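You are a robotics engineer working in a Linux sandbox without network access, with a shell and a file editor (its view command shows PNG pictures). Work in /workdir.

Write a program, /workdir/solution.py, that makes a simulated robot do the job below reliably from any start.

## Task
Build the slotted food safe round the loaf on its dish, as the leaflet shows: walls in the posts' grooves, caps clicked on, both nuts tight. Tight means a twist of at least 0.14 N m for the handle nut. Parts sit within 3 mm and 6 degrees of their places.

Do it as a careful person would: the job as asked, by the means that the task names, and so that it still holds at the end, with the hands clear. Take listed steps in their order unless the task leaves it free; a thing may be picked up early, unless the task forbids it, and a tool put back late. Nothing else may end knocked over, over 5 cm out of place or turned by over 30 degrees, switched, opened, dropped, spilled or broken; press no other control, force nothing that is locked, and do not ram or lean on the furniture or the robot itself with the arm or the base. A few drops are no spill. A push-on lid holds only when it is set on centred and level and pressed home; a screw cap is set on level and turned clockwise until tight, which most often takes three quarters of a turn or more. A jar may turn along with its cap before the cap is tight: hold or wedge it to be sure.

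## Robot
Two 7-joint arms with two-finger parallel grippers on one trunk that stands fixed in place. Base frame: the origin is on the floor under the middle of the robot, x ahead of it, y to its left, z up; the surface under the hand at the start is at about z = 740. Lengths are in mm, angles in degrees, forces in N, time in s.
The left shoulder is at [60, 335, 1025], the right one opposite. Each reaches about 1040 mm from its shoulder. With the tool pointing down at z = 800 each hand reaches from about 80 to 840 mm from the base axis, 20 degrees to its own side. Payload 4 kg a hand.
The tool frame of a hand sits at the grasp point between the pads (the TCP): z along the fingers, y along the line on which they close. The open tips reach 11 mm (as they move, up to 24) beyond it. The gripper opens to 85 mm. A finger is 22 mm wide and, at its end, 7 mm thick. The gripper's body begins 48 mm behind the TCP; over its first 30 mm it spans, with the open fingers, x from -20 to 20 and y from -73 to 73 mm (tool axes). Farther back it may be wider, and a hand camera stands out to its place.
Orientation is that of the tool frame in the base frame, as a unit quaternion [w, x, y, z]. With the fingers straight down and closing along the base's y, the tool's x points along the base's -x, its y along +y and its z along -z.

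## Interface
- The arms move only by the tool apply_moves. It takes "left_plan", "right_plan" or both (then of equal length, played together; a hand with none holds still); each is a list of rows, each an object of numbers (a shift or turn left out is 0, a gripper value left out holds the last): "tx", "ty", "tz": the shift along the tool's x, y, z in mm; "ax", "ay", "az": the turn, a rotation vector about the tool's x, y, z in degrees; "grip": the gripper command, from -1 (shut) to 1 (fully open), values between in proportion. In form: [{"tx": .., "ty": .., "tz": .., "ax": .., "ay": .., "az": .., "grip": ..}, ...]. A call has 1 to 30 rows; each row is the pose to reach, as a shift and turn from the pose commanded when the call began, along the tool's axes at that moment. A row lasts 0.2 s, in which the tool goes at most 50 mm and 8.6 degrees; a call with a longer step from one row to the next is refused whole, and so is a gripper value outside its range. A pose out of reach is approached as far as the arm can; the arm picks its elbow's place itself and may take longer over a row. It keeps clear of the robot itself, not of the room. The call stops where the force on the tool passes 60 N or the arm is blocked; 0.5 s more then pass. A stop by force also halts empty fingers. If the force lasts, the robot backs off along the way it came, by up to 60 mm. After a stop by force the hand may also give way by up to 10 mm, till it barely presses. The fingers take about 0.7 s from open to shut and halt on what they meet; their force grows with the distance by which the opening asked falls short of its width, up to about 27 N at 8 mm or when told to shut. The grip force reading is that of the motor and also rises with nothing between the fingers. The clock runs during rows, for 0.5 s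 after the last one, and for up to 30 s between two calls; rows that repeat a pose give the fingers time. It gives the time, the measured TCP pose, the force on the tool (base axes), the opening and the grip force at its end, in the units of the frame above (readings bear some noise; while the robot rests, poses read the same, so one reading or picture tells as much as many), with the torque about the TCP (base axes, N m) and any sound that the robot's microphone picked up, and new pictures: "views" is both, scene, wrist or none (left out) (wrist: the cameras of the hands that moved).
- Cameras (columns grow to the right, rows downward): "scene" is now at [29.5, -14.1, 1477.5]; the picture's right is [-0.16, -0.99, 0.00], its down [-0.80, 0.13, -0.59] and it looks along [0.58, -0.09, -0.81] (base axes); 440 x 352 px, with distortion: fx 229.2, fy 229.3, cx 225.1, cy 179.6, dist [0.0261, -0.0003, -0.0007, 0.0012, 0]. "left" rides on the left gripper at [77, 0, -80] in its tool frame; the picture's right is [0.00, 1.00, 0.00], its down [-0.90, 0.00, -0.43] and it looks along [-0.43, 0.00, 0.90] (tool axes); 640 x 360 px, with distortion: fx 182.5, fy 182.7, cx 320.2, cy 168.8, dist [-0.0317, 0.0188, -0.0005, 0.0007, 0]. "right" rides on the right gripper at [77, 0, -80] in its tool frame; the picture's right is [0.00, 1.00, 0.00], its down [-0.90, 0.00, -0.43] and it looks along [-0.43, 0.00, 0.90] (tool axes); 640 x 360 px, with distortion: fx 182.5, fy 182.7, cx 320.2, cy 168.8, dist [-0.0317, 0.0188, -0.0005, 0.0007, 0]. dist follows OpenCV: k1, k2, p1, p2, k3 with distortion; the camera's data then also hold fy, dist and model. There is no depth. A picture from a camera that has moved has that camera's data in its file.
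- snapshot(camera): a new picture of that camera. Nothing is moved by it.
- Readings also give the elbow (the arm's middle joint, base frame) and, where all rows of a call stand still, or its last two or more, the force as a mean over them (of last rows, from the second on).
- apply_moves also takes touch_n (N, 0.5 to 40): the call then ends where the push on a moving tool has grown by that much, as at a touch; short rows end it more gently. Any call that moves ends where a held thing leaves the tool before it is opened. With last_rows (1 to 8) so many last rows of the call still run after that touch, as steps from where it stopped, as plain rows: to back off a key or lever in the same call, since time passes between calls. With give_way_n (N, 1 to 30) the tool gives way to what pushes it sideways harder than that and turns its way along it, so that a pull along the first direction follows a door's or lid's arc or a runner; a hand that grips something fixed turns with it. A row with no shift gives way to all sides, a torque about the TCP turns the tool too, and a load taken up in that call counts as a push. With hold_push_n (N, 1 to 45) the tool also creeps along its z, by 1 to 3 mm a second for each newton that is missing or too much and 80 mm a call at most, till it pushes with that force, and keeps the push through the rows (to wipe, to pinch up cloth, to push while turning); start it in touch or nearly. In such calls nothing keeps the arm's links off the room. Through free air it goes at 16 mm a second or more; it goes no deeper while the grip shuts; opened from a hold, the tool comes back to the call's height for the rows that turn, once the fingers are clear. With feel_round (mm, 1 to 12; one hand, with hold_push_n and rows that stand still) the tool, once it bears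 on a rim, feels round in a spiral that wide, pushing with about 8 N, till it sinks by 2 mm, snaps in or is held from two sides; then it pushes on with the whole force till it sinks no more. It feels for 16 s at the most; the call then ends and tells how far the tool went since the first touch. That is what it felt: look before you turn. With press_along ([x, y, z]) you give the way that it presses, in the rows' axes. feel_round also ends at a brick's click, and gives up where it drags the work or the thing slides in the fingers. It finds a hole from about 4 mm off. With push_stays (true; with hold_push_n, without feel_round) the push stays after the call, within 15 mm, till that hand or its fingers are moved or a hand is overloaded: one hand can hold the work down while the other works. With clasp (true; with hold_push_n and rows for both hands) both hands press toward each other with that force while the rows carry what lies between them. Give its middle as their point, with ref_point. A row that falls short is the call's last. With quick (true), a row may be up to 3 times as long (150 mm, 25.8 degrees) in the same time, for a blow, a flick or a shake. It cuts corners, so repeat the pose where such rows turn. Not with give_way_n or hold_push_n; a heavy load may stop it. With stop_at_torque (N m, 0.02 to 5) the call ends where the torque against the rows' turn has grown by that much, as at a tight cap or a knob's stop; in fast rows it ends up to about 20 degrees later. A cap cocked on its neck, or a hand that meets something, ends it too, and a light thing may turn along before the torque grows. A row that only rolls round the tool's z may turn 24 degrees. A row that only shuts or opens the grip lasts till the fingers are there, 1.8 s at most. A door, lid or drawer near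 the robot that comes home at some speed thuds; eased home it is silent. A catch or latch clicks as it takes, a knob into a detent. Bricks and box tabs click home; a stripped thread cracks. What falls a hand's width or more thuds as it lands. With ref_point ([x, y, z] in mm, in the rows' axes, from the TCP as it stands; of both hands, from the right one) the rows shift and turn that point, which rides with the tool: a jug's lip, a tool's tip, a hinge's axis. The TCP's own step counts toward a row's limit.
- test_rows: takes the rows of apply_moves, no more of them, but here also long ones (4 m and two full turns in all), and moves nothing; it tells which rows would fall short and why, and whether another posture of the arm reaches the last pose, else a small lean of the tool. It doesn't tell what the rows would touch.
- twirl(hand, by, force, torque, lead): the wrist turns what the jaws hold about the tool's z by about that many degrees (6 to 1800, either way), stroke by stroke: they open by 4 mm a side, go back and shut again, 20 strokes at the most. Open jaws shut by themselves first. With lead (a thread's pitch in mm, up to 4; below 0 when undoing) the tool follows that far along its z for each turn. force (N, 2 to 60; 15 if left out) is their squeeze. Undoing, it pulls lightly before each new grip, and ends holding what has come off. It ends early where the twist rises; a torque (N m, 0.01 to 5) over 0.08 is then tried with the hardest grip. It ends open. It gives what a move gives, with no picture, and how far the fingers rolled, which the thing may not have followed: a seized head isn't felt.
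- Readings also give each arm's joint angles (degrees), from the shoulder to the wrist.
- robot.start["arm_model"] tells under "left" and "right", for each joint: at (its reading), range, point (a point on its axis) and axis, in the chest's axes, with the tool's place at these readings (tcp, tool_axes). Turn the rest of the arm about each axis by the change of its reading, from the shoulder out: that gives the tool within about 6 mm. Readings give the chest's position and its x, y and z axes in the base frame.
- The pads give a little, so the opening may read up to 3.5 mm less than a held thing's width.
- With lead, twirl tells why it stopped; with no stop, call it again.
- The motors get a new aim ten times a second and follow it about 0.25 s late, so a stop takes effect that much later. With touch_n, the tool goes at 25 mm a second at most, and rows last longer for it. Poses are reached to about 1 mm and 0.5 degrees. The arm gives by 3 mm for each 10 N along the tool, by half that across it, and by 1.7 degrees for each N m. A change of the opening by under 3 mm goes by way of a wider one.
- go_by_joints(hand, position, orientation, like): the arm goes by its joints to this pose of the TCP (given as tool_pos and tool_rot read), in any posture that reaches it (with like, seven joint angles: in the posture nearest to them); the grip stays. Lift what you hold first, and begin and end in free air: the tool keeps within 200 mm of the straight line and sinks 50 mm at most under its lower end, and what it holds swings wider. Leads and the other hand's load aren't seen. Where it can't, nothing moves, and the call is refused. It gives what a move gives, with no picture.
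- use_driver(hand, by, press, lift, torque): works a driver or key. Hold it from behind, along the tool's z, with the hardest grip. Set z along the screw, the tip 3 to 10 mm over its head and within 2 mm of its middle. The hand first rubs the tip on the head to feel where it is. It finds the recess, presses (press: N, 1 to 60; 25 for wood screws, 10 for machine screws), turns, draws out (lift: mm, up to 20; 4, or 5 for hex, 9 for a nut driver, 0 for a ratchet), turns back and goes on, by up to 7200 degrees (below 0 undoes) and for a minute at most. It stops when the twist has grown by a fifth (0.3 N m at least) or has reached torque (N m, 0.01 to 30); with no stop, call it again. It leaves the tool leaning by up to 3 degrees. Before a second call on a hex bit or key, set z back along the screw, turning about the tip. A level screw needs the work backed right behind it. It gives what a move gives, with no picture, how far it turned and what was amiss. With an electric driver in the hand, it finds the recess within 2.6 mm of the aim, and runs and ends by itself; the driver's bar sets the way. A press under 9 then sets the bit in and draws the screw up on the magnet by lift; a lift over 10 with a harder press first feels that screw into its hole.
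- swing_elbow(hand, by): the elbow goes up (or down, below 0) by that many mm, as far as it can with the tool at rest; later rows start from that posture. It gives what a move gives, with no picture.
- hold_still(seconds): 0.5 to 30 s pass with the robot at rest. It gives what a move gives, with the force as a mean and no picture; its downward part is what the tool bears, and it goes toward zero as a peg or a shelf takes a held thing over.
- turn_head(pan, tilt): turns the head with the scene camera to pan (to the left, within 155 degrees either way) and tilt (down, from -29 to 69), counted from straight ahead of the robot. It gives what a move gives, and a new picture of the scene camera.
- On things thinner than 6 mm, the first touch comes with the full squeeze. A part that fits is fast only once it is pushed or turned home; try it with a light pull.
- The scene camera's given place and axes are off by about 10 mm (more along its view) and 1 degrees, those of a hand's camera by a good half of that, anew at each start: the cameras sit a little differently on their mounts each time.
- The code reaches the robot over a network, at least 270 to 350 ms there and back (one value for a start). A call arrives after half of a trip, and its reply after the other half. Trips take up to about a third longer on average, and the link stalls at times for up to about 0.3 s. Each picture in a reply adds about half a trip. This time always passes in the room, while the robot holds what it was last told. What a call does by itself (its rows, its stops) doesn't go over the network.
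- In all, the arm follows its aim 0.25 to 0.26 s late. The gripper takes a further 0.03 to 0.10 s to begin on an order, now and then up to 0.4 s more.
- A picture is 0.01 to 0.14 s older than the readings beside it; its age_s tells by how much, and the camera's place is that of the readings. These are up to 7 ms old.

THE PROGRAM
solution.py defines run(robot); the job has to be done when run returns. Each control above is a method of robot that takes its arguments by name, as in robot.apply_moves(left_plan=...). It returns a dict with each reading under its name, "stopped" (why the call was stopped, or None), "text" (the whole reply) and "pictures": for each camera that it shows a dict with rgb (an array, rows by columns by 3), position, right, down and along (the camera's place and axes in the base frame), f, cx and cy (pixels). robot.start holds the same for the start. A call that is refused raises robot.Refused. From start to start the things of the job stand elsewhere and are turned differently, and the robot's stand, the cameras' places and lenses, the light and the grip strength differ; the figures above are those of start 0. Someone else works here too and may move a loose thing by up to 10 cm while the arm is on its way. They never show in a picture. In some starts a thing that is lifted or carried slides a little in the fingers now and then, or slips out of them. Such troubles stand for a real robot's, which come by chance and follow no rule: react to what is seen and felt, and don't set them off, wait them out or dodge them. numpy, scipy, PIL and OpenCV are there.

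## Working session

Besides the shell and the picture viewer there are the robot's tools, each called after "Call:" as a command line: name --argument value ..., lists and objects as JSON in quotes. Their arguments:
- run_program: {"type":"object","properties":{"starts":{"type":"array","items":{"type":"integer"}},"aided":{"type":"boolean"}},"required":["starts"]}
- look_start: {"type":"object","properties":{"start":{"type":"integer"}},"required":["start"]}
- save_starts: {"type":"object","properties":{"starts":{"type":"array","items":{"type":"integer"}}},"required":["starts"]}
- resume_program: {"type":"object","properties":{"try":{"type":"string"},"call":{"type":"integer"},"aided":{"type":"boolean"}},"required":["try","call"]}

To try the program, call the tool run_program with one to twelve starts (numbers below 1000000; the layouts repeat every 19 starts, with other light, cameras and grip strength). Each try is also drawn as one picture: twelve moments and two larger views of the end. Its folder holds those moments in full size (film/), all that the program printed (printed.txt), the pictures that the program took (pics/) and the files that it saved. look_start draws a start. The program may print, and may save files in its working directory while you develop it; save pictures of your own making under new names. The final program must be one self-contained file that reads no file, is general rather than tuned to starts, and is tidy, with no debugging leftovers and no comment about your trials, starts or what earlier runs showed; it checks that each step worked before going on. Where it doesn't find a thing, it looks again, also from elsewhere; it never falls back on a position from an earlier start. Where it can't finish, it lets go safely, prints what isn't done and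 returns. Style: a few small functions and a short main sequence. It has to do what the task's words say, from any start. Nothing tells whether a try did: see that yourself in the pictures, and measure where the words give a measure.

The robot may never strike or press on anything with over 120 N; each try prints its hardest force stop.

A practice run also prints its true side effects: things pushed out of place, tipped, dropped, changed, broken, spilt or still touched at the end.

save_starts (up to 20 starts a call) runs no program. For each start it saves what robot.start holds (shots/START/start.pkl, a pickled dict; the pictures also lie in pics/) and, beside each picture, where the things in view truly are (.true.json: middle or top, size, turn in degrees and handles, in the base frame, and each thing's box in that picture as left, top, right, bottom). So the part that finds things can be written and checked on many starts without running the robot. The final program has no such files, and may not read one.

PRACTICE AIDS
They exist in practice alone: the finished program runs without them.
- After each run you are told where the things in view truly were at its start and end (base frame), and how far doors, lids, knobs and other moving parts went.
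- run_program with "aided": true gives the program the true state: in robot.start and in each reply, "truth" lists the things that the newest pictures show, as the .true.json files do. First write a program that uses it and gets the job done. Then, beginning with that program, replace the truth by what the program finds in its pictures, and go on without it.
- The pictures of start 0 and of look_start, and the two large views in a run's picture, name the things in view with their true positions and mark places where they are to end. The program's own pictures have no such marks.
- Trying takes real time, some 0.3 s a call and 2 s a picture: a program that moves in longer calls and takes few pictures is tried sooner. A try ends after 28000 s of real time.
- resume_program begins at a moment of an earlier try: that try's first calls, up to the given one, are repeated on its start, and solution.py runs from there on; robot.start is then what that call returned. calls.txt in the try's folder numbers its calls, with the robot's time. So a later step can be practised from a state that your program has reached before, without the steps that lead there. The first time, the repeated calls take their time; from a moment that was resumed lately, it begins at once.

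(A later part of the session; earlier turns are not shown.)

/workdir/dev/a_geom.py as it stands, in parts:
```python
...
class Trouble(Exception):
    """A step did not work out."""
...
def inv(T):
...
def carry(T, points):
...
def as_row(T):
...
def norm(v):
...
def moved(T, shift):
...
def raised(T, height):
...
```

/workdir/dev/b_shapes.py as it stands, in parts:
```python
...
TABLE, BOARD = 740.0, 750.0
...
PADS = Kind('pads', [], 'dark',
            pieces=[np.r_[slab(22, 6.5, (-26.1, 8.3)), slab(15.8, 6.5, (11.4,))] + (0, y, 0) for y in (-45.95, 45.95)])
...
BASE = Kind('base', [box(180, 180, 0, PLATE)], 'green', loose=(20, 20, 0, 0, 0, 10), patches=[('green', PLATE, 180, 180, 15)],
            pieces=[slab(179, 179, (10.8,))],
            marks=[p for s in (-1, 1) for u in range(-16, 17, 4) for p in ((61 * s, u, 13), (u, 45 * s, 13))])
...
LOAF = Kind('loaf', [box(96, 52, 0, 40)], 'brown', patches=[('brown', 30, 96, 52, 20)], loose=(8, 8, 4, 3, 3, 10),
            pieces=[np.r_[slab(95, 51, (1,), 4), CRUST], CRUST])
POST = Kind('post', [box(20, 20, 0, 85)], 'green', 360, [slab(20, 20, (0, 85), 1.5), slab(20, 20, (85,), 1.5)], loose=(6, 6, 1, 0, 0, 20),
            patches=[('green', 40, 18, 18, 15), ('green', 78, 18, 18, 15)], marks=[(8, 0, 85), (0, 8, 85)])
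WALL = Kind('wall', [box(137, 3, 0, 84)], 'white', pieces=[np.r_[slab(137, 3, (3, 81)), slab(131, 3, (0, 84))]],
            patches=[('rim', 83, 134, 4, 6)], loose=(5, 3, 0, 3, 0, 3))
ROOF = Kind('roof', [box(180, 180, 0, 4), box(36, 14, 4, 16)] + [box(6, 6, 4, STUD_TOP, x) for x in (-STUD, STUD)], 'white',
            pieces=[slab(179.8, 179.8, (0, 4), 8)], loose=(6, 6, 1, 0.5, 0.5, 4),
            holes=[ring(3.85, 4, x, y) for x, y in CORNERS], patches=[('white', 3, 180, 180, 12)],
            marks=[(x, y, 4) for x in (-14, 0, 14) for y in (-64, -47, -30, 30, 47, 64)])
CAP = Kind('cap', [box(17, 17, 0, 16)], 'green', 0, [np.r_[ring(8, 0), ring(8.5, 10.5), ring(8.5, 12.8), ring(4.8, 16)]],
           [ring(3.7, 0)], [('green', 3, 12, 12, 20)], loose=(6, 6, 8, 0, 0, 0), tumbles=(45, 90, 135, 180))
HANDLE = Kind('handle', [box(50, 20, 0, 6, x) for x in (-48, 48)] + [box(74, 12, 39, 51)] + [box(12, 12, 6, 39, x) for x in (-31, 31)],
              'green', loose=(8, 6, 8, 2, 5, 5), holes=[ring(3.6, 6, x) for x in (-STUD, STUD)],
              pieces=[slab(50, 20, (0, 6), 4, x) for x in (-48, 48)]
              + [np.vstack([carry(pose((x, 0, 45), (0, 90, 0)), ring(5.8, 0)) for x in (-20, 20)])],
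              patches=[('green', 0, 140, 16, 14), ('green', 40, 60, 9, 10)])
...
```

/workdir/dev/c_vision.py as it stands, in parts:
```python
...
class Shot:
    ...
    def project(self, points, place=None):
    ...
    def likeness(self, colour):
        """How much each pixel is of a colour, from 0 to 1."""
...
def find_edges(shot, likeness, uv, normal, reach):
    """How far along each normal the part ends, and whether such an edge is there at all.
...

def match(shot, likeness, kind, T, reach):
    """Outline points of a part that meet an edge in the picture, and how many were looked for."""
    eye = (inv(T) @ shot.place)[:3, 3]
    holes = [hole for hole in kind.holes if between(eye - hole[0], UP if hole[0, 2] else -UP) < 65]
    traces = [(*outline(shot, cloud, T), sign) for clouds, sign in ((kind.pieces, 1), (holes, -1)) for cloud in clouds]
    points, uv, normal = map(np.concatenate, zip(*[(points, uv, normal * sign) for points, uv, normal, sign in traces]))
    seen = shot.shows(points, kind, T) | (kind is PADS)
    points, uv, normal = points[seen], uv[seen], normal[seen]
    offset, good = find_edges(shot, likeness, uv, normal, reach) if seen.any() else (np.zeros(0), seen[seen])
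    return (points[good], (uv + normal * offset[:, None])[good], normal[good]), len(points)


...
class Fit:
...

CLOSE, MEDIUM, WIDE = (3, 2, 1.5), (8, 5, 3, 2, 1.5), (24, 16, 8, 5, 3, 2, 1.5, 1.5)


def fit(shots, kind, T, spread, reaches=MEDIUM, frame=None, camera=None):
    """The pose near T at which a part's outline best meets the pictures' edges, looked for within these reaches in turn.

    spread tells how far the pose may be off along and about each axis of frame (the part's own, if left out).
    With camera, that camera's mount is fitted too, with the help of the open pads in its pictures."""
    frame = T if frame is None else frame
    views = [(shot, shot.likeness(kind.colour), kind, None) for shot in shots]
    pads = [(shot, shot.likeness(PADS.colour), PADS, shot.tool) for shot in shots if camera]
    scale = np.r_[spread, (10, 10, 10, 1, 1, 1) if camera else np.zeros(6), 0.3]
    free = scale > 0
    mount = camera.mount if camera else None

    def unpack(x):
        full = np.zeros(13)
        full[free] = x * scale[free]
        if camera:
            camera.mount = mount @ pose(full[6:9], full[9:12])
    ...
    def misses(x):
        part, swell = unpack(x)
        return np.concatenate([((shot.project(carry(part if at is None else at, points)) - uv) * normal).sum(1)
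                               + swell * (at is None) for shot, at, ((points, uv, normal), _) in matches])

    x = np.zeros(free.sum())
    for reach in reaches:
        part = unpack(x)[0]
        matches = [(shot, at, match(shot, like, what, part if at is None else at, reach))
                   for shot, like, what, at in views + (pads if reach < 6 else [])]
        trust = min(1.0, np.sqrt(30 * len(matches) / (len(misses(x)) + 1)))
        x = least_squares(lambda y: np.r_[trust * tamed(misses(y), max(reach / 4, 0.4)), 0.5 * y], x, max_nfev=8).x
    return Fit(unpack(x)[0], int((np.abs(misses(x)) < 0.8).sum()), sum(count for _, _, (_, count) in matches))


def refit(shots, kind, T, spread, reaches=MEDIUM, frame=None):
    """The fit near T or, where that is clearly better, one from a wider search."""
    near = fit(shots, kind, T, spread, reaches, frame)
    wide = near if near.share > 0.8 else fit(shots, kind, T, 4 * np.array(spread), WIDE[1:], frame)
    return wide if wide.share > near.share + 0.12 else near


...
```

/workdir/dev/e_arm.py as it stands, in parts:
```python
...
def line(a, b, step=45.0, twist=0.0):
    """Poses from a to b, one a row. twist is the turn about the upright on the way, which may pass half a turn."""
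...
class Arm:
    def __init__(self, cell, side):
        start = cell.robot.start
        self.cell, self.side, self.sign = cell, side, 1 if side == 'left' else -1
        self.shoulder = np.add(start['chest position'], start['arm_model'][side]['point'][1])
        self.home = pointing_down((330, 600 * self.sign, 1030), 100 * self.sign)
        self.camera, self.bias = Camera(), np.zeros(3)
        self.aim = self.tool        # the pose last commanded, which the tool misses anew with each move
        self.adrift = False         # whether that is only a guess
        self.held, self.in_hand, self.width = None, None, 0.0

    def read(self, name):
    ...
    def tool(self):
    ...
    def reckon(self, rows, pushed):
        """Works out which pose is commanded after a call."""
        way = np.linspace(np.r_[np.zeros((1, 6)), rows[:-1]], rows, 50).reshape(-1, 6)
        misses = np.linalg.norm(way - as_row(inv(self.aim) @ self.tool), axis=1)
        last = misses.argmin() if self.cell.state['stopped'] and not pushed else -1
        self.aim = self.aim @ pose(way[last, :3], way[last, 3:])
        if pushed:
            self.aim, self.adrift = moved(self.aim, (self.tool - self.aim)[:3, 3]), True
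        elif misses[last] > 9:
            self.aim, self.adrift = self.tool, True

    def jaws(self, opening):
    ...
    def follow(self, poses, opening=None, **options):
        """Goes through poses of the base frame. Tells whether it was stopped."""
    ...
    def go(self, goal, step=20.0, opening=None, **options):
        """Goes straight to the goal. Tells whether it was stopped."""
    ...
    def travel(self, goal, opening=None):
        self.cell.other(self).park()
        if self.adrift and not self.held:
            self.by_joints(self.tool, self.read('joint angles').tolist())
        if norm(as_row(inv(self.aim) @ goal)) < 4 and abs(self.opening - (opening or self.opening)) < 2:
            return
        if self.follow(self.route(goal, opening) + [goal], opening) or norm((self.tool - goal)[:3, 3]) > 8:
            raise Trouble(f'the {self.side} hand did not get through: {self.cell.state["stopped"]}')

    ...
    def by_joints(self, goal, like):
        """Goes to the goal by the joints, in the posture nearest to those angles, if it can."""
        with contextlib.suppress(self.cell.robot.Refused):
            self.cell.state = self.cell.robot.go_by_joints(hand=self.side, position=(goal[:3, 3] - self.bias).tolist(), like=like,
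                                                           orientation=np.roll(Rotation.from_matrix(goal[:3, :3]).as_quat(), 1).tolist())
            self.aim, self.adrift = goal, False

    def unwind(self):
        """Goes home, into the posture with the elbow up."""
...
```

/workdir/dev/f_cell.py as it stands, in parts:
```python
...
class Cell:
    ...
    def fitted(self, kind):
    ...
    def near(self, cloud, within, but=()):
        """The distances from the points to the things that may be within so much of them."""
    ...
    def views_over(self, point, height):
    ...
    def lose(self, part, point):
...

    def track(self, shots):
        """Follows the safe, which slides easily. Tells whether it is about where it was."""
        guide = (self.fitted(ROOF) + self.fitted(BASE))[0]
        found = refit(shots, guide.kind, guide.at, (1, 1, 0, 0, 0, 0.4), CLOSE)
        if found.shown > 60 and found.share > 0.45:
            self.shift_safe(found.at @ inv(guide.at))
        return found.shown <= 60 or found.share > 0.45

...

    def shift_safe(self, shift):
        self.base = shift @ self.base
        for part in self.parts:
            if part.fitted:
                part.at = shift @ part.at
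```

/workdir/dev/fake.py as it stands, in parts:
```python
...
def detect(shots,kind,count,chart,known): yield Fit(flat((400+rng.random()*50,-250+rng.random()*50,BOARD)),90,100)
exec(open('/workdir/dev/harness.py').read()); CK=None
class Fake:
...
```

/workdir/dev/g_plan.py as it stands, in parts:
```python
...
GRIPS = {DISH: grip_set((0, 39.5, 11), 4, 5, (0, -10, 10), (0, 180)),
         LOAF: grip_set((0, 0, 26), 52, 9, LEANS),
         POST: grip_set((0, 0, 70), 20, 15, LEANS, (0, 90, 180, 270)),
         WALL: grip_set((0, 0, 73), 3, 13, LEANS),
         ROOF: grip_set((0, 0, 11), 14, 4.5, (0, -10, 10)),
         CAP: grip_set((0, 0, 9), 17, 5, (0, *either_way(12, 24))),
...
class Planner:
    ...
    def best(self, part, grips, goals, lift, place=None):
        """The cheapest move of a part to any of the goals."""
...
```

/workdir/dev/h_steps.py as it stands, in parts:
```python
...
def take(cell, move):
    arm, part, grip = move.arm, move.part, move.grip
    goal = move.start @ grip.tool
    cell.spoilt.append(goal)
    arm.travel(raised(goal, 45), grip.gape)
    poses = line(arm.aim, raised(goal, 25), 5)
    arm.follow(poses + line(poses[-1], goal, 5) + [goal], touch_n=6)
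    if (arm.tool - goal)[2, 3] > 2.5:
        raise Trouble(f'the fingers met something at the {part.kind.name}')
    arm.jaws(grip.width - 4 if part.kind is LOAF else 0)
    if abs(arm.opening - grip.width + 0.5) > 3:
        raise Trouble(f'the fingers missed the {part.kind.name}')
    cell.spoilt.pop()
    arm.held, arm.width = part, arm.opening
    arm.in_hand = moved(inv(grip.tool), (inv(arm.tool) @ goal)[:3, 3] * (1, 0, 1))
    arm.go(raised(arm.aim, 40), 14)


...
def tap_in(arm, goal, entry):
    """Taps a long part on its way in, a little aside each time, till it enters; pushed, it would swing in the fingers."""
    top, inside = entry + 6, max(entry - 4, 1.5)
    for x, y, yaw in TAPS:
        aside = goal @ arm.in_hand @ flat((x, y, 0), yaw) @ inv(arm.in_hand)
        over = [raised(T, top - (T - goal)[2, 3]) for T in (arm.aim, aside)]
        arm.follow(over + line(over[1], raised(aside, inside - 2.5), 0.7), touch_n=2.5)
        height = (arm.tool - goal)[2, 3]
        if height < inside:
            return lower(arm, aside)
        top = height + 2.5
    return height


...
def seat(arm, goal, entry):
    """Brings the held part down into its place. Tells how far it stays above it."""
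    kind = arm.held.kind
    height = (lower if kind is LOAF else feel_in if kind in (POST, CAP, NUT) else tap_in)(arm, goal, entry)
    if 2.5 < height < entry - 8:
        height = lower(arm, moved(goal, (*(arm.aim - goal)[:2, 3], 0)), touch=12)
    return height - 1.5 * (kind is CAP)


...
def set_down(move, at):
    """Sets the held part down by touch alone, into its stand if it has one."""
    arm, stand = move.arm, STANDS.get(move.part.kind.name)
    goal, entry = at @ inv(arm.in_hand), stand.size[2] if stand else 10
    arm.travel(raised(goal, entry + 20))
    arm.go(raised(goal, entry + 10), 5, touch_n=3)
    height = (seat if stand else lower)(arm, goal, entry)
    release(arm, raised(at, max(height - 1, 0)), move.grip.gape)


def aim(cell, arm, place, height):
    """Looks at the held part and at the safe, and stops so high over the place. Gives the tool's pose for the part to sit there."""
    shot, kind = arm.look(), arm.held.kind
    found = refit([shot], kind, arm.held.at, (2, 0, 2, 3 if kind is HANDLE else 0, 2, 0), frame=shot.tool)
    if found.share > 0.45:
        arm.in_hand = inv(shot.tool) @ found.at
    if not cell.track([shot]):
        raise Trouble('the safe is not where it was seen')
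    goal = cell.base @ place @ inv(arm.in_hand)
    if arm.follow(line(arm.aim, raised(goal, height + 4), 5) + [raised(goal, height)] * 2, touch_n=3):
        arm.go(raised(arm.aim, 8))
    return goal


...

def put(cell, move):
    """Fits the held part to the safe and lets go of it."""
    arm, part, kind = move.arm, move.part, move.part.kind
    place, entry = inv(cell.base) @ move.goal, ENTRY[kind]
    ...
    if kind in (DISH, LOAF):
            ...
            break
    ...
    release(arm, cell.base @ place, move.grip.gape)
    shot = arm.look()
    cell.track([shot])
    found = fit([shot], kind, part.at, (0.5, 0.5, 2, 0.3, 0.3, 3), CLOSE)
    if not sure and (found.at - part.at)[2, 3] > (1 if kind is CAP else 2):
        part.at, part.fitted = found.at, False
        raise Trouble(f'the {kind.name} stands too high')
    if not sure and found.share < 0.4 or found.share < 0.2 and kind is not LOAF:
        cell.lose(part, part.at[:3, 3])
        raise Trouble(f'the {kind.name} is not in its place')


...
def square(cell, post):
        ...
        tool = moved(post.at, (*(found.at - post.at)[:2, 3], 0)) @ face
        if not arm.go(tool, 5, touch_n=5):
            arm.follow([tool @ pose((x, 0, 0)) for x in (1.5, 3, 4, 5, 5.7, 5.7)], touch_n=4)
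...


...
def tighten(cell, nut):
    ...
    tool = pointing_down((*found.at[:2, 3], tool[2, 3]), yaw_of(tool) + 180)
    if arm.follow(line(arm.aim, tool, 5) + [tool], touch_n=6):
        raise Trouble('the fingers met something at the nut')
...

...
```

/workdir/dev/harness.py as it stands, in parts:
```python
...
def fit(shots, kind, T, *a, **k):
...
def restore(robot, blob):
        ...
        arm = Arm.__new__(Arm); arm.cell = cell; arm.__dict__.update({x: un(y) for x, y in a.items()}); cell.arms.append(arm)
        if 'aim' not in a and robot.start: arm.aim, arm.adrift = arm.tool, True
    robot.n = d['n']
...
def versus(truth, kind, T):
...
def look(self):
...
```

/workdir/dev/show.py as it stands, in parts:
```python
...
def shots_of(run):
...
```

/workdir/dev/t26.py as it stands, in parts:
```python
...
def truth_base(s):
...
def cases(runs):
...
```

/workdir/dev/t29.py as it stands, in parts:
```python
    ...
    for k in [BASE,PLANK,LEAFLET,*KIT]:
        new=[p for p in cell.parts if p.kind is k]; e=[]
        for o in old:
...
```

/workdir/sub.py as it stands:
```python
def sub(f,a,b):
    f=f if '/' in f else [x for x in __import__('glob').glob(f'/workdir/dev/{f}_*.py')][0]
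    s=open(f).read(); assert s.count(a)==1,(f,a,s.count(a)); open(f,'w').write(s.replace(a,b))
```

View /workdir/runs/019_start120/film.png

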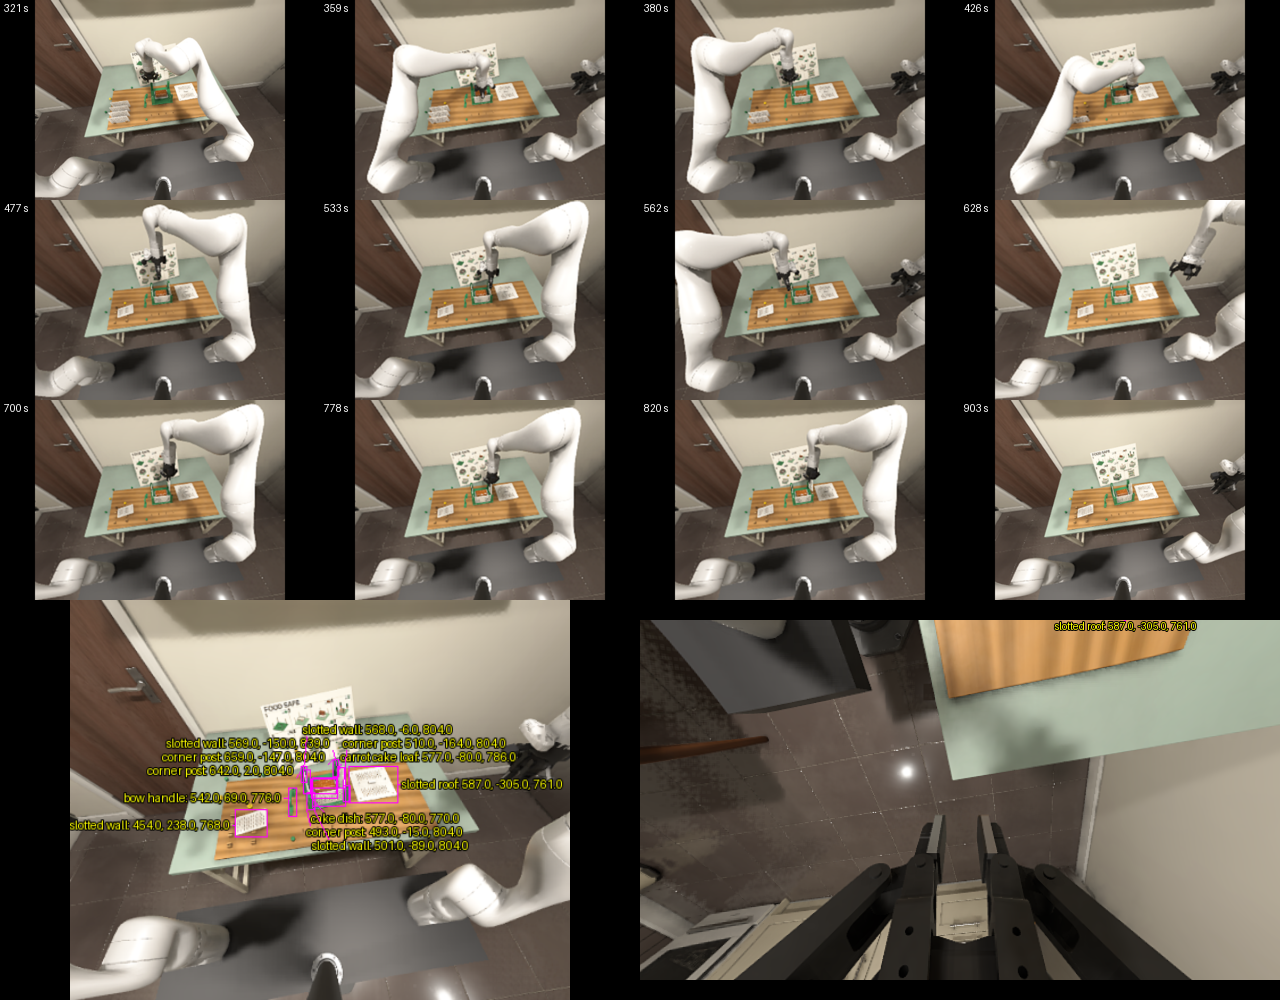

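```bash
cd /workdir; cat > /tmp/ed4.py <<'EOF'
from sub import sub
sub('e', '''        self.adrift = False         # whether that is only a guess
''', '')
sub('e', '''            self.aim, self.adrift = moved(self.aim, (self.tool - self.aim)[:3, 3]), True
        elif misses[last] > 9:
            self.aim, self.adrift = self.tool, True
''', '''            self.aim = moved(self.aim, (self.tool - self.aim)[:3, 3])
        elif misses[last] > 9 or 'now the measured one' in str(self.cell.state['stopped']):
            self.aim = self.tool
''')
sub('e', '''        if self.adrift and not self.held:
            self.by_joints(self.tool, self.read('joint angles').tolist())
''', '')
sub('e', '''            self.aim, self.adrift = goal, False

''', '''            self.aim = goal

    def settle(self):
        """In free air, before fine work: makes sure that the reckoning has not drifted."""
        if norm(as_row(inv(self.aim) @ self.tool) * (1, 1, 1, 3, 3, 3)) > 1.8:
            self.by_joints(self.aim, self.read('joint angles').tolist())

''')
sub('h', '''    arm.travel(raised(goal, 45), grip.gape)
''', '''    arm.travel(raised(goal, 45), grip.gape)
    arm.settle()
''')
sub('h', '''    arm.travel(raised(goal, entry + 20))
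''', '''    arm.travel(raised(goal, entry + 20))
    arm.settle()
''')
sub('h', '''    shot, kind = arm.look(), arm.held.kind
''', '''    arm.settle()
    shot, kind = arm.look(), arm.held.kind
''')
sub('h', '''        if not arm.go(tool, 5, touch_n=5):''', '''        arm.settle()
        if not arm.go(tool, 5, touch_n=5):''')
sub('h', '''    if arm.follow(line(arm.aim, tool, 5) + [tool], touch_n=6):''', '''    arm.settle()
    if arm.follow(line(arm.aim, tool, 5) + [tool], touch_n=6):''')
sub('h', '''    top, inside = entry + 6, max(entry - 4, 1.5)''', '''    top, inside = entry + 6, max(entry - (11 if arm.held.kind is WALL else 4), 1.5)''')
sub('h', '''line(over[1], raised(aside, inside - 2.5), 0.7)''', '''line(over[1], raised(aside, inside - 2.5), 0.75)''')
sub('h', '''    if 2.5 < height < entry - 8:''', '''    if 2.5 < height < min(entry - 6, entry * 0.8):''')
sub('h', '''    shot = arm.look()
    cell.track([shot])
    found = fit([shot], kind, part.at, (0.5, 0.5, 2, 0.3, 0.3, 3), CLOSE)
    if not sure and (found.at - part.at)[2, 3] > (1 if kind is CAP else 2):
        part.at, part.fitted = found.at, False
        raise Trouble(f'the {kind.name} stands too high')
    if not sure and found.share < 0.4 or found.share < 0.2 and kind is not LOAF:
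        cell.lose(part, part.at[:3, 3])
        raise Trouble(f'the {kind.name} is not in its place')
''', '''    inspect(cell, part, [arm.look()], sure)
''')
sub('h', '''def put(cell, move):''', '''def inspect(cell, part, shots, sure):
    """Checks that a part sits in its place, with more pictures in case of doubt. sure: it was felt to go home."""
    kind = part.kind
    for last in (False, True):
        cell.track(shots)
        found = fit(shots, kind, part.at, (0.5, 0.5, 2, 0.3, 0.3, 3), CLOSE)
        high = not sure and (found.at - part.at)[2, 3] > (1 if kind is CAP else 2)
        if kind is LOAF or found.share > (0.25 if sure else 0.4) and not high:
            return
        if not last:
            shots = cell.find_safe()
    if high:
        part.at, part.fitted = found.at, False
    else:
        cell.lose(part, part.at[:3, 3])
    raise Trouble(f'the {kind.name} is not in its place')


def put(cell, move):''')
sub('c', '''def fit(shots, kind, T, spread, reaches=MEDIUM, frame=None, camera=None):''', '''def fit(shots, kind, T, spread, reaches=MEDIUM, frame=None, riders=(), camera=None):''')
sub('c', '''    With camera, that''', '''    riders are other parts that move with it, each as its kind and its pose in the part's frame.
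    With camera, that''')
sub('c', '''    views = [(shot, shot.likeness(kind.colour), kind, None) for shot in shots]
    pads = [(shot, shot.likeness(PADS.colour), PADS, shot.tool) for shot in shots if camera]
''', '''    views = [(shot, what, at) for shot in shots for what, at in [(kind, np.eye(4)), *riders]]
    pads = [(shot, PADS, shot.tool) for shot in shots if camera]
''')
sub('c', '''        return np.concatenate([((shot.project(carry(part if at is None else at, points)) - uv) * normal).sum(1)
                               + swell * (at is None) for shot, at, ((points, uv, normal), _) in matches])
''', '''        return np.concatenate([((shot.project(carry(at if what is PADS else part @ at, points)) - uv) * normal).sum(1)
                               + swell * (what is not PADS) for shot, what, at, points, uv, normal, _ in matches])
''')
sub('c', '''        matches = [(shot, at, match(shot, like, what, part if at is None else at, reach))
                   for shot, like, what, at in views + (pads if reach < 6 else [])]
        trust = min(1.0, np.sqrt(30 * len(matches) / (len(misses(x)) + 1)))
''', '''        matches = [(shot, what, at, *match(shot, what, at if what is PADS else part @ at, reach))
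                   for shot, what, at in views + (pads if reach < 6 else [])]
        trust = np.concatenate([np.sqrt(15 / (RARE + ((normal @ normal.T) ** 8).sum(1))) for *_, normal, _ in matches])
''')
sub('c', '''sum(count for _, _, (_, count) in matches))''', '''sum(shown for *_, shown in matches))''')
sub('c', '''def match(shot, likeness, kind, T, reach):''', '''def match(shot, kind, T, reach):''')
sub('c', '''find_edges(shot, likeness, uv, normal, reach) if seen''', '''find_edges(shot, shot.likeness(kind.colour), uv, normal, reach) if seen''')
sub('c', '''    return (points[good], (uv + normal * offset[:, None])[good], normal[good]), len(points)''', '''    return points[good], (uv + normal * offset[:, None])[good], normal[good], len(points)''')
sub('c', '''def refit(shots, kind, T, spread, reaches=MEDIUM, frame=None):''', '''def refit(shots, kind, T, spread, reaches=MEDIUM, **options):''')
sub('c', '''    near = fit(shots, kind, T, spread, reaches, frame)
    wide = near if near.share > 0.8 else fit(shots, kind, T, 4 * np.array(spread), WIDE[1:], frame)
    return wide if wide.share > near.share + 0.12 else near''', '''    near = fit(shots, kind, T, spread, reaches, **options)
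    wide = near if near.share > 0.7 else fit(shots, kind, T, 4 * np.array(spread), WIDE[1:], **options)
    return wide if wide.share > near.share + 0.12 and wide.met > 1.2 * near.met else near''')
sub('c', '''CLOSE, MEDIUM, WIDE =''', '''RARE = 5
CLOSE, MEDIUM, WIDE =''')
s=open('/workdir/dev/f_cell.py').read()
a=s.index('    def track('); b=s.index('    def shift_safe(')
s=s[:a]+'''    def guide(self):
        """The part of the safe that is best seen from above, and the other parts that help to place it."""
        guide = (self.fitted(ROOF) + self.fitted(BASE))[0]
        return guide, [(part.kind, inv(guide.at) @ part.at) for part in self.fitted(POST) + self.fitted(WALL) if guide.kind is BASE]

    def track(self, shots):
        """Follows the safe, which slides easily. Tells whether it is about where it was."""
        guide, riders = self.guide()
        found = refit(shots, guide.kind, guide.at, (1, 1, 0, 0, 0, 0.4), CLOSE, riders=riders)
        if found.shown > 60 and found.share > 0.45:
            self.shift_safe(found.at @ inv(guide.at))
        return found.shown <= 60 or found.share > 0.45

    def find_safe(self):
        """Looks at the safe from several sides, and searches for it if it has been moved. Gives the pictures."""
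        shots = self.views_over(self.base[:3, 3], BOARD + 230)
        if not self.track(shots):
            guide, riders = self.guide()
            for shot in shots:
                shot.things = [thing for thing in shot.things if not thing.fitted]
            starts = [moved(guide.at, (x, y, 0)) for x in range(-90, 91, 30) for y in range(-90, 91, 30)]
            found = max((fit(shots, guide.kind, T, (20, 20, 0, 0, 0, 10), WIDE, riders=riders[:4]) for T in starts), key=lambda found: found.score)
            self.shift_safe(found.at @ inv(guide.at))
        return shots

'''+s[b:]
open('/workdir/dev/f_cell.py','w').write(s)
sub('/workdir/dev/harness.py', '''arm.aim, arm.adrift = arm.tool, True''', '''arm.aim = arm.tool''')
sub('/workdir/dev/t29.py', '''new=[p for p in cell.parts if p.kind is k]''', '''new=[p for p in cell.parts+[cell.board] if p.kind is k]''')
EOF
PYTHONPATH=/workdir python3 /tmp/ed4.py
cat > dev/t30.py <<'EOF'
exec(open('/workdir/dev/t26.py').read().split("if __name__=='__main__':\n    E")[0])
import time
C=list(cases(['016_start120','018_start120','019_start120']))
for RARE,rid in ((15,0),(5,0),(5,1),(15,1)):
    E=[];sh=[]; t=time.time()
    for run,n,s in C:
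        if run[:3]=='019' and n>174 or run[:3]=='016' and n>165: continue
        g,r=s.cell.guide(); f=refit([s],BASE,s.cell.base,(1,1,0,0,0,0.4),CLOSE,riders=r if rid else []); E.append(f.at[:2,3]-truth_base(s)); sh.append(f.share)
    E=np.array(E); print(RARE,rid,len(E),'sd',E.std(0),'mean',E.mean(0),'max',np.abs(E-E.mean(0)).max(0),'share',np.percentile(sh,[0,10,50]),time.time()-t)
# walls in hand
for RARE in (30,5,1):
  print('RARE',RARE)
  for run in ('016_start120','018_start120','019_start120'):
    for n,s in shots_of(run).items():
        if s.arm.held and s.arm.held.kind is WALL and (run[:3]!='018' or n<160) and n<290:
            H=s.arm.in_hand; lean=np.degrees(np.arcsin(s.tool[2,0])); best=min(GRIPS[WALL],key=lambda g:abs(np.degrees(np.arcsin(g.tool[2,0]))-lean))
            T=s.tool@inv(best.tool); f=refit([s],WALL,T,(3,0,4,0,4,0),frame=s.tool)
            print('  ',run[:3],n,versus(s.truth,WALL,T),'->',versus(s.truth,WALL,f.at),round(f.share,2))
EOF
python3 dev/t30.py
```

```text
15 0 23 sd [0.33 0.4 ] mean [ 0.41 -0.55] max [0.75 1.17] share [0.71 0.76 0.97] 0.9916551113128662
5 0 23 sd [0.33 0.41] mean [ 0.42 -0.55] max [0.75 1.19] share [0.68 0.73 0.97] 0.7886734008789062
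5 1 23 sd [0.24 0.4 ] mean [ 0.27 -0.48] max [0.49 1.17] share [0.61 0.64 0.73] 3.757091999053955
15 1 23 sd [0.24 0.39] mean [ 0.27 -0.47] max [0.51 1.15] share [0.6  0.64 0.73] 4.236643552780151
RARE 30
   016 141 [ 0.3 -0.5  6.5 -0.4  0.3  1. ] -> [ 0.3 -0.4  2.7 -0.4  0.2  1. ] 0.79
   016 147 [-0.3  2.3  5.5 -0.3  0.5  7. ] -> [-0.3 -1.4  2.8 -0.4  4.4  7. ] 0.88
   016 153 [ 0.3  9.9  1.5  0.1  1.4 23. ] -> [ 0.2 -0.3  0.3 -0.3 22.8 23. ] 0.93
   016 178 [ 0.2  2.   0.5 -0.   0.1  0. ] -> [ 0.2  0.5  1.  -0.   0.2  0. ] 0.99
   016 184 [ 0.5  7.4 -3.5  0.   0.4 16. ] -> [ 0.5  6.5 -4.3  0.   1.2 16. ] 0.99
   016 190 [ 0.4 10.8 -7.1  0.2  0.1 28. ] -> [ 0.4  8.2 -8.4  0.2  1.5 28. ] 0.98
   016 219 [ 0.7 -0.   2.6 -0.2  0.1  0. ] -> [ 0.7 -0.6  0.8 -0.2  0.1  0. ] 0.93
   016 233 [ 0.4 -0.5 -1.3 -0.2  0.3  1. ] -> [ 0.1 -0.5 -1.1 -0.2  0.1  1. ] 0.8
   016 239 [ 5.1 -1.  -3.6 -0.3  0.5 14. ] -> [ 5.5 -1.1 -6.6 -0.3  3.8 14. ] 0.77
   016 245 [ 9.1 -1.1 -6.9  0.3  0.9 28. ] -> [ 8.8 -1.1 -9.1  0.3  2.2 28. ] 0.58
   018 142 [ 0.7 -0.5  3.7  0.3  0.1  0. ] -> [ 0.7 -0.2  1.2  0.3  0.2  0. ] 0.85
   018 148 [-0.1 -0.5  3.5  0.4  0.8  1. ] -> [-0.1 -0.2  1.7  0.4  0.7  1. ] 0.81
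   018 152 [ 0.5 -0.7  3.3  0.4  0.9  1. ] -> [ 0.6 -0.3  1.2  0.4  1.   1. ] 0.82
   019 142 [ 0.2 -0.8 -0.2 -0.5  0.   0. ] -> [ 0.2 -0.5 -0.4 -0.5  0.2  0. ] 0.98
   019 155 [-0.7 -0.4 -1.1 -0.4  0.4  0. ] -> [ 0.4 -0.4 -1.  -0.4  0.6  0. ] 0.92
   019 169 [-0.6 -0.2  2.2 -0.5  0.2  1. ] -> [-0.1 -0.2 -0.1 -0.5  1.5  1. ] 0.82
   019 281 [  2.9   0.2 -12.4   0.3   0.3   0. ] -> [ 0.3  0.2 -9.7  0.3  1.   0. ] 0.78
   019 287 [  6.3  -0.3 -16.2   0.3   1.4  25. ] -> [  8.4  -0.3 -16.5   0.3   2.2  25. ] 0.95
RARE 5
   016 141 [ 0.3 -0.5  6.5 -0.4  0.3  1. ] -> [ 0.3 -0.5  2.5 -0.4  0.2  1. ] 0.8
   016 147 [-0.3  2.3  5.5 -0.3  0.5  7. ] -> [-0.3 -1.6  2.5 -0.4  4.9  7. ] 0.85
   016 153 [ 0.3  9.9  1.5  0.1  1.4 23. ] -> [ 0.2 -0.3  0.2 -0.3 22.9 23. ] 0.94
   016 178 [ 0.2  2.   0.5 -0.   0.1  0. ] -> [ 0.2  0.5  1.  -0.   0.3  0. ] 0.99
   016 184 [ 0.5  7.4 -3.5  0.   0.4 16. ] -> [ 0.5  6.3 -4.4  0.   1.3 16. ] 1.0
   016 190 [ 0.4 10.8 -7.1  0.2  0.1 28. ] -> [ 0.4  8.1 -8.7  0.2  1.8 28. ] 0.99
   016 219 [ 0.7 -0.   2.6 -0.2  0.1  0. ] -> [ 0.7 -0.6  0.6 -0.2  0.1  0. ] 0.93
   016 233 [ 0.4 -0.5 -1.3 -0.2  0.3  1. ] -> [ 0.  -0.5 -1.3 -0.2  0.1  1. ] 0.8
   016 239 [ 5.1 -1.  -3.6 -0.3  0.5 14. ] -> [ 4.6 -1.  -6.9 -0.3  2.4 14. ] 0.73
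   016 245 [ 9.1 -1.1 -6.9  0.3  0.9 28. ] -> [ 8.  -1.  -9.5  0.3  1.  28. ] 0.56
   018 142 [ 0.7 -0.5  3.7  0.3  0.1  0. ] -> [ 0.7 -0.2  1.   0.3  0.1  0. ] 0.86
   018 148 [-0.1 -0.5  3.5  0.4  0.8  1. ] -> [-0.1 -0.2  1.6  0.4  0.6  1. ] 0.81
   018 152 [ 0.5 -0.7  3.3  0.4  0.9  1. ] -> [ 0.6 -0.3  1.1  0.4  0.9  1. ] 0.79
   019 142 [ 0.2 -0.8 -0.2 -0.5  0.   0. ] -> [ 0.2 -0.5 -0.5 -0.5  0.1  0. ] 0.98
   019 155 [-0.7 -0.4 -1.1 -0.4  0.4  0. ] -> [ 0.4 -0.4 -1.1 -0.4  0.6  0. ] 0.92
   019 169 [-0.6 -0.2  2.2 -0.5  0.2  1. ] -> [ 0.1 -0.2 -0.4 -0.5  1.7  1. ] 0.82
   019 281 [  2.9   0.2 -12.4   0.3   0.3   0. ] -> [ 0.2  0.2 -9.2  0.3  0.8  0. ] 0.79
   019 287 [  6.3  -0.3 -16.2   0.3   1.4  25. ] -> [  8.6  -0.3 -16.6   0.3   2.1  25. ] 0.94
RARE 1
   016 141 [ 0.3 -0.5  6.5 -0.4  0.3  1. ] -> [ 0.3 -0.5  2.5 -0.4  0.3  1. ] 0.8
   016 147 [-0.3  2.3  5.5 -0.3  0.5  7. ] -> [-0.3 -1.6  2.4 -0.4  5.   7. ] 0.86
   016 153 [ 0.3  9.9  1.5  0.1  1.4 23. ] -> [ 0.2 -0.3  0.3 -0.3 22.9 23. ] 0.95
   016 178 [ 0.2  2.   0.5 -0.   0.1  0. ] -> [ 0.2  0.5  1.  -0.   0.3  0. ] 0.99
   016 184 [ 0.5  7.4 -3.5  0.   0.4 16. ] -> [ 0.5  6.3 -4.5  0.   1.4 16. ] 1.0
   016 190 [ 0.4 10.8 -7.1  0.2  0.1 28. ] -> [ 0.4  8.  -8.8  0.2  1.8 28. ] 0.99
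   016 219 [ 0.7 -0.   2.6 -0.2  0.1  0. ] -> [ 0.7 -0.6  0.6 -0.2  0.1  0. ] 0.93
   016 233 [ 0.4 -0.5 -1.3 -0.2  0.3  1. ] -> [ 0.1 -0.5 -1.2 -0.2  0.1  1. ] 0.81
   016 239 [ 5.1 -1.  -3.6 -0.3  0.5 14. ] -> [ 4.6 -1.  -7.  -0.3  2.6 14. ] 0.75
   016 245 [ 9.1 -1.1 -6.9  0.3  0.9 28. ] -> [ 8.6 -1.1 -9.3  0.3  2.2 28. ] 0.58
   018 142 [ 0.7 -0.5  3.7  0.3  0.1  0. ] -> [ 0.7 -0.2  0.9  0.3  0.1  0. ] 0.85
   018 148 [-0.1 -0.5  3.5  0.4  0.8  1. ] -> [-0.1 -0.2  1.6  0.4  0.6  1. ] 0.81
   018 152 [ 0.5 -0.7  3.3  0.4  0.9  1. ] -> [ 0.6 -0.3  1.   0.4  1.   1. ] 0.78
   019 142 [ 0.2 -0.8 -0.2 -0.5  0.   0. ] -> [ 0.2 -0.5 -0.6 -0.5  0.   0. ] 0.98
   019 155 [-0.7 -0.4 -1.1 -0.4  0.4  0. ] -> [ 0.4 -0.4 -1.1 -0.4  0.6  0. ] 0.92
   019 169 [-0.6 -0.2  2.2 -0.5  0.2  1. ] -> [ 0.1 -0.2 -0.5 -0.5  1.7  1. ] 0.82
   019 281 [  2.9   0.2 -12.4   0.3   0.3   0. ] -> [ 0.2  0.2 -9.1  0.3  0.8  0. ] 0.81
   019 287 [  6.3  -0.3 -16.2   0.3   1.4  25. ] -> [  8.6  -0.3 -16.6   0.3   2.   25. ] 0.93
```

```bash
cd /workdir; cat > /tmp/ed5.py <<'EOF'
from sub import sub
sub('c', '''        trust = np.concatenate([np.sqrt(15 / (RARE + ((normal @ normal.T) ** 8).sum(1))) for *_, normal, _ in matches])
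''', '''        trust = min(1.0, np.sqrt(30 * len(matches) / (len(misses(x)) + 1)))
''')
sub('c', '''RARE = 5
''', '')
sub('h', '(2, 0, 2, 3 if kind is HANDLE else 0, 2, 0)', '(2, 0, 3 if kind is WALL else 1.5, 3 if kind is HANDLE else 0, 3, 0)')
EOF
PYTHONPATH=/workdir python3 /tmp/ed5.py; python3 dev/fake.py 6 | tail -3; python3 build.py x8 016_start120 132; (nice python3 dev/t29.py > /tmp/t29.txt 2>&1 &)
```

```text
t 984.950000000002 calls 435 pics 82 cpu 29.226622961
from post
```

Call:
resume_program --try "016_start120" --call 132 --aided true

```text
start 120: the program ran to its end; ended at 923 s after 216 calls; force stops 0; side effects: none; picture: runs/020_start120/film.png
truly, at the start (base frame, mm): cake dish middle [397.0, -270.0, 758.0], turned -86.0 degrees; carrot cake loaf middle [480.0, -486.0, 770.0], turned 47.0 degrees; corner post middle [387.0, 30.0, 792.0], turned -90.0 degrees; corner post middle [387.0, -28.0, 792.0], turned -180.0 degrees; corner post middle [387.0, -86.0, 792.0], turned 90.0 degrees; corner post middle [387.0, -144.0, 792.0], turned 0.0 degrees; slotted wall middle [369.0, 270.0, 792.0], turned -90.0 degrees; slotted wall middle [414.0, 270.0, 792.0], turned -90.0 degrees; slotted wall middle [459.0, 270.0, 792.0], turned -90.0 degrees; slotted wall middle [504.0, 270.0, 792.0], turned -90.0 degrees; slotted roof middle [587.0, -305.0, 761.0], turned -87.0 degrees; bow handle middle [542.0, 69.0, 776.0], turned -9.0 degrees; rod cap middle [721.0, 374.0, 748.0], turned 81.0 degrees; rod cap middle [721.0, 198.0, 748.0], turned 130.0 degrees; rod cap middle [477.0, 402.0, 748.0], turned 154.0 degrees; rod cap middle [358.0, 73.0, 758.0], turned -35.0 degrees
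truly, at the end (base frame, mm): cake dish middle [573.0, -67.0, 770.0], turned -93.0 degrees; carrot cake loaf middle [574.0, -67.0, 786.0], turned -93.0 degrees; corner post middle [502.0, 12.0, 804.0], turned -94.0 degrees; corner post middle [643.0, -147.0, 804.0], turned 87.0 degrees; corner post middle [494.0, -138.0, 804.0], turned -5.0 degrees; slotted wall middle [647.0, -72.0, 804.0], turned -94.0 degrees; slotted wall middle [569.0, -143.0, 804.0], turned 177.0 degrees; slotted wall middle [578.0, 8.0, 804.0], turned -3.0 degrees; slotted wall middle [498.0, -63.0, 804.0], turned -93.0 degrees; slotted roof middle [572.0, -67.0, 858.0], turned -93.0 degrees; bow handle middle [542.0, 69.0, 776.0], turned -9.0 degrees; rod cap middle [721.0, 374.0, 748.0], turned 81.0 degrees; rod cap middle [490.0, 8.0, 860.0], turned -143.0 degrees; rod cap middle [358.0, 73.0, 758.0], turned -35.0 degrees; handle nut middle [538.0, 249.0, 756.0], turned 99.0 degrees
Trouble: no hand gets at the cap
Trouble: no hand gets at the cap
Trouble: no hand gets at the cap
Trouble: the cap is not in its place
Trouble: the cap is not in its place
Not done: cap, handle, nut (the cap is not in its place)
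```

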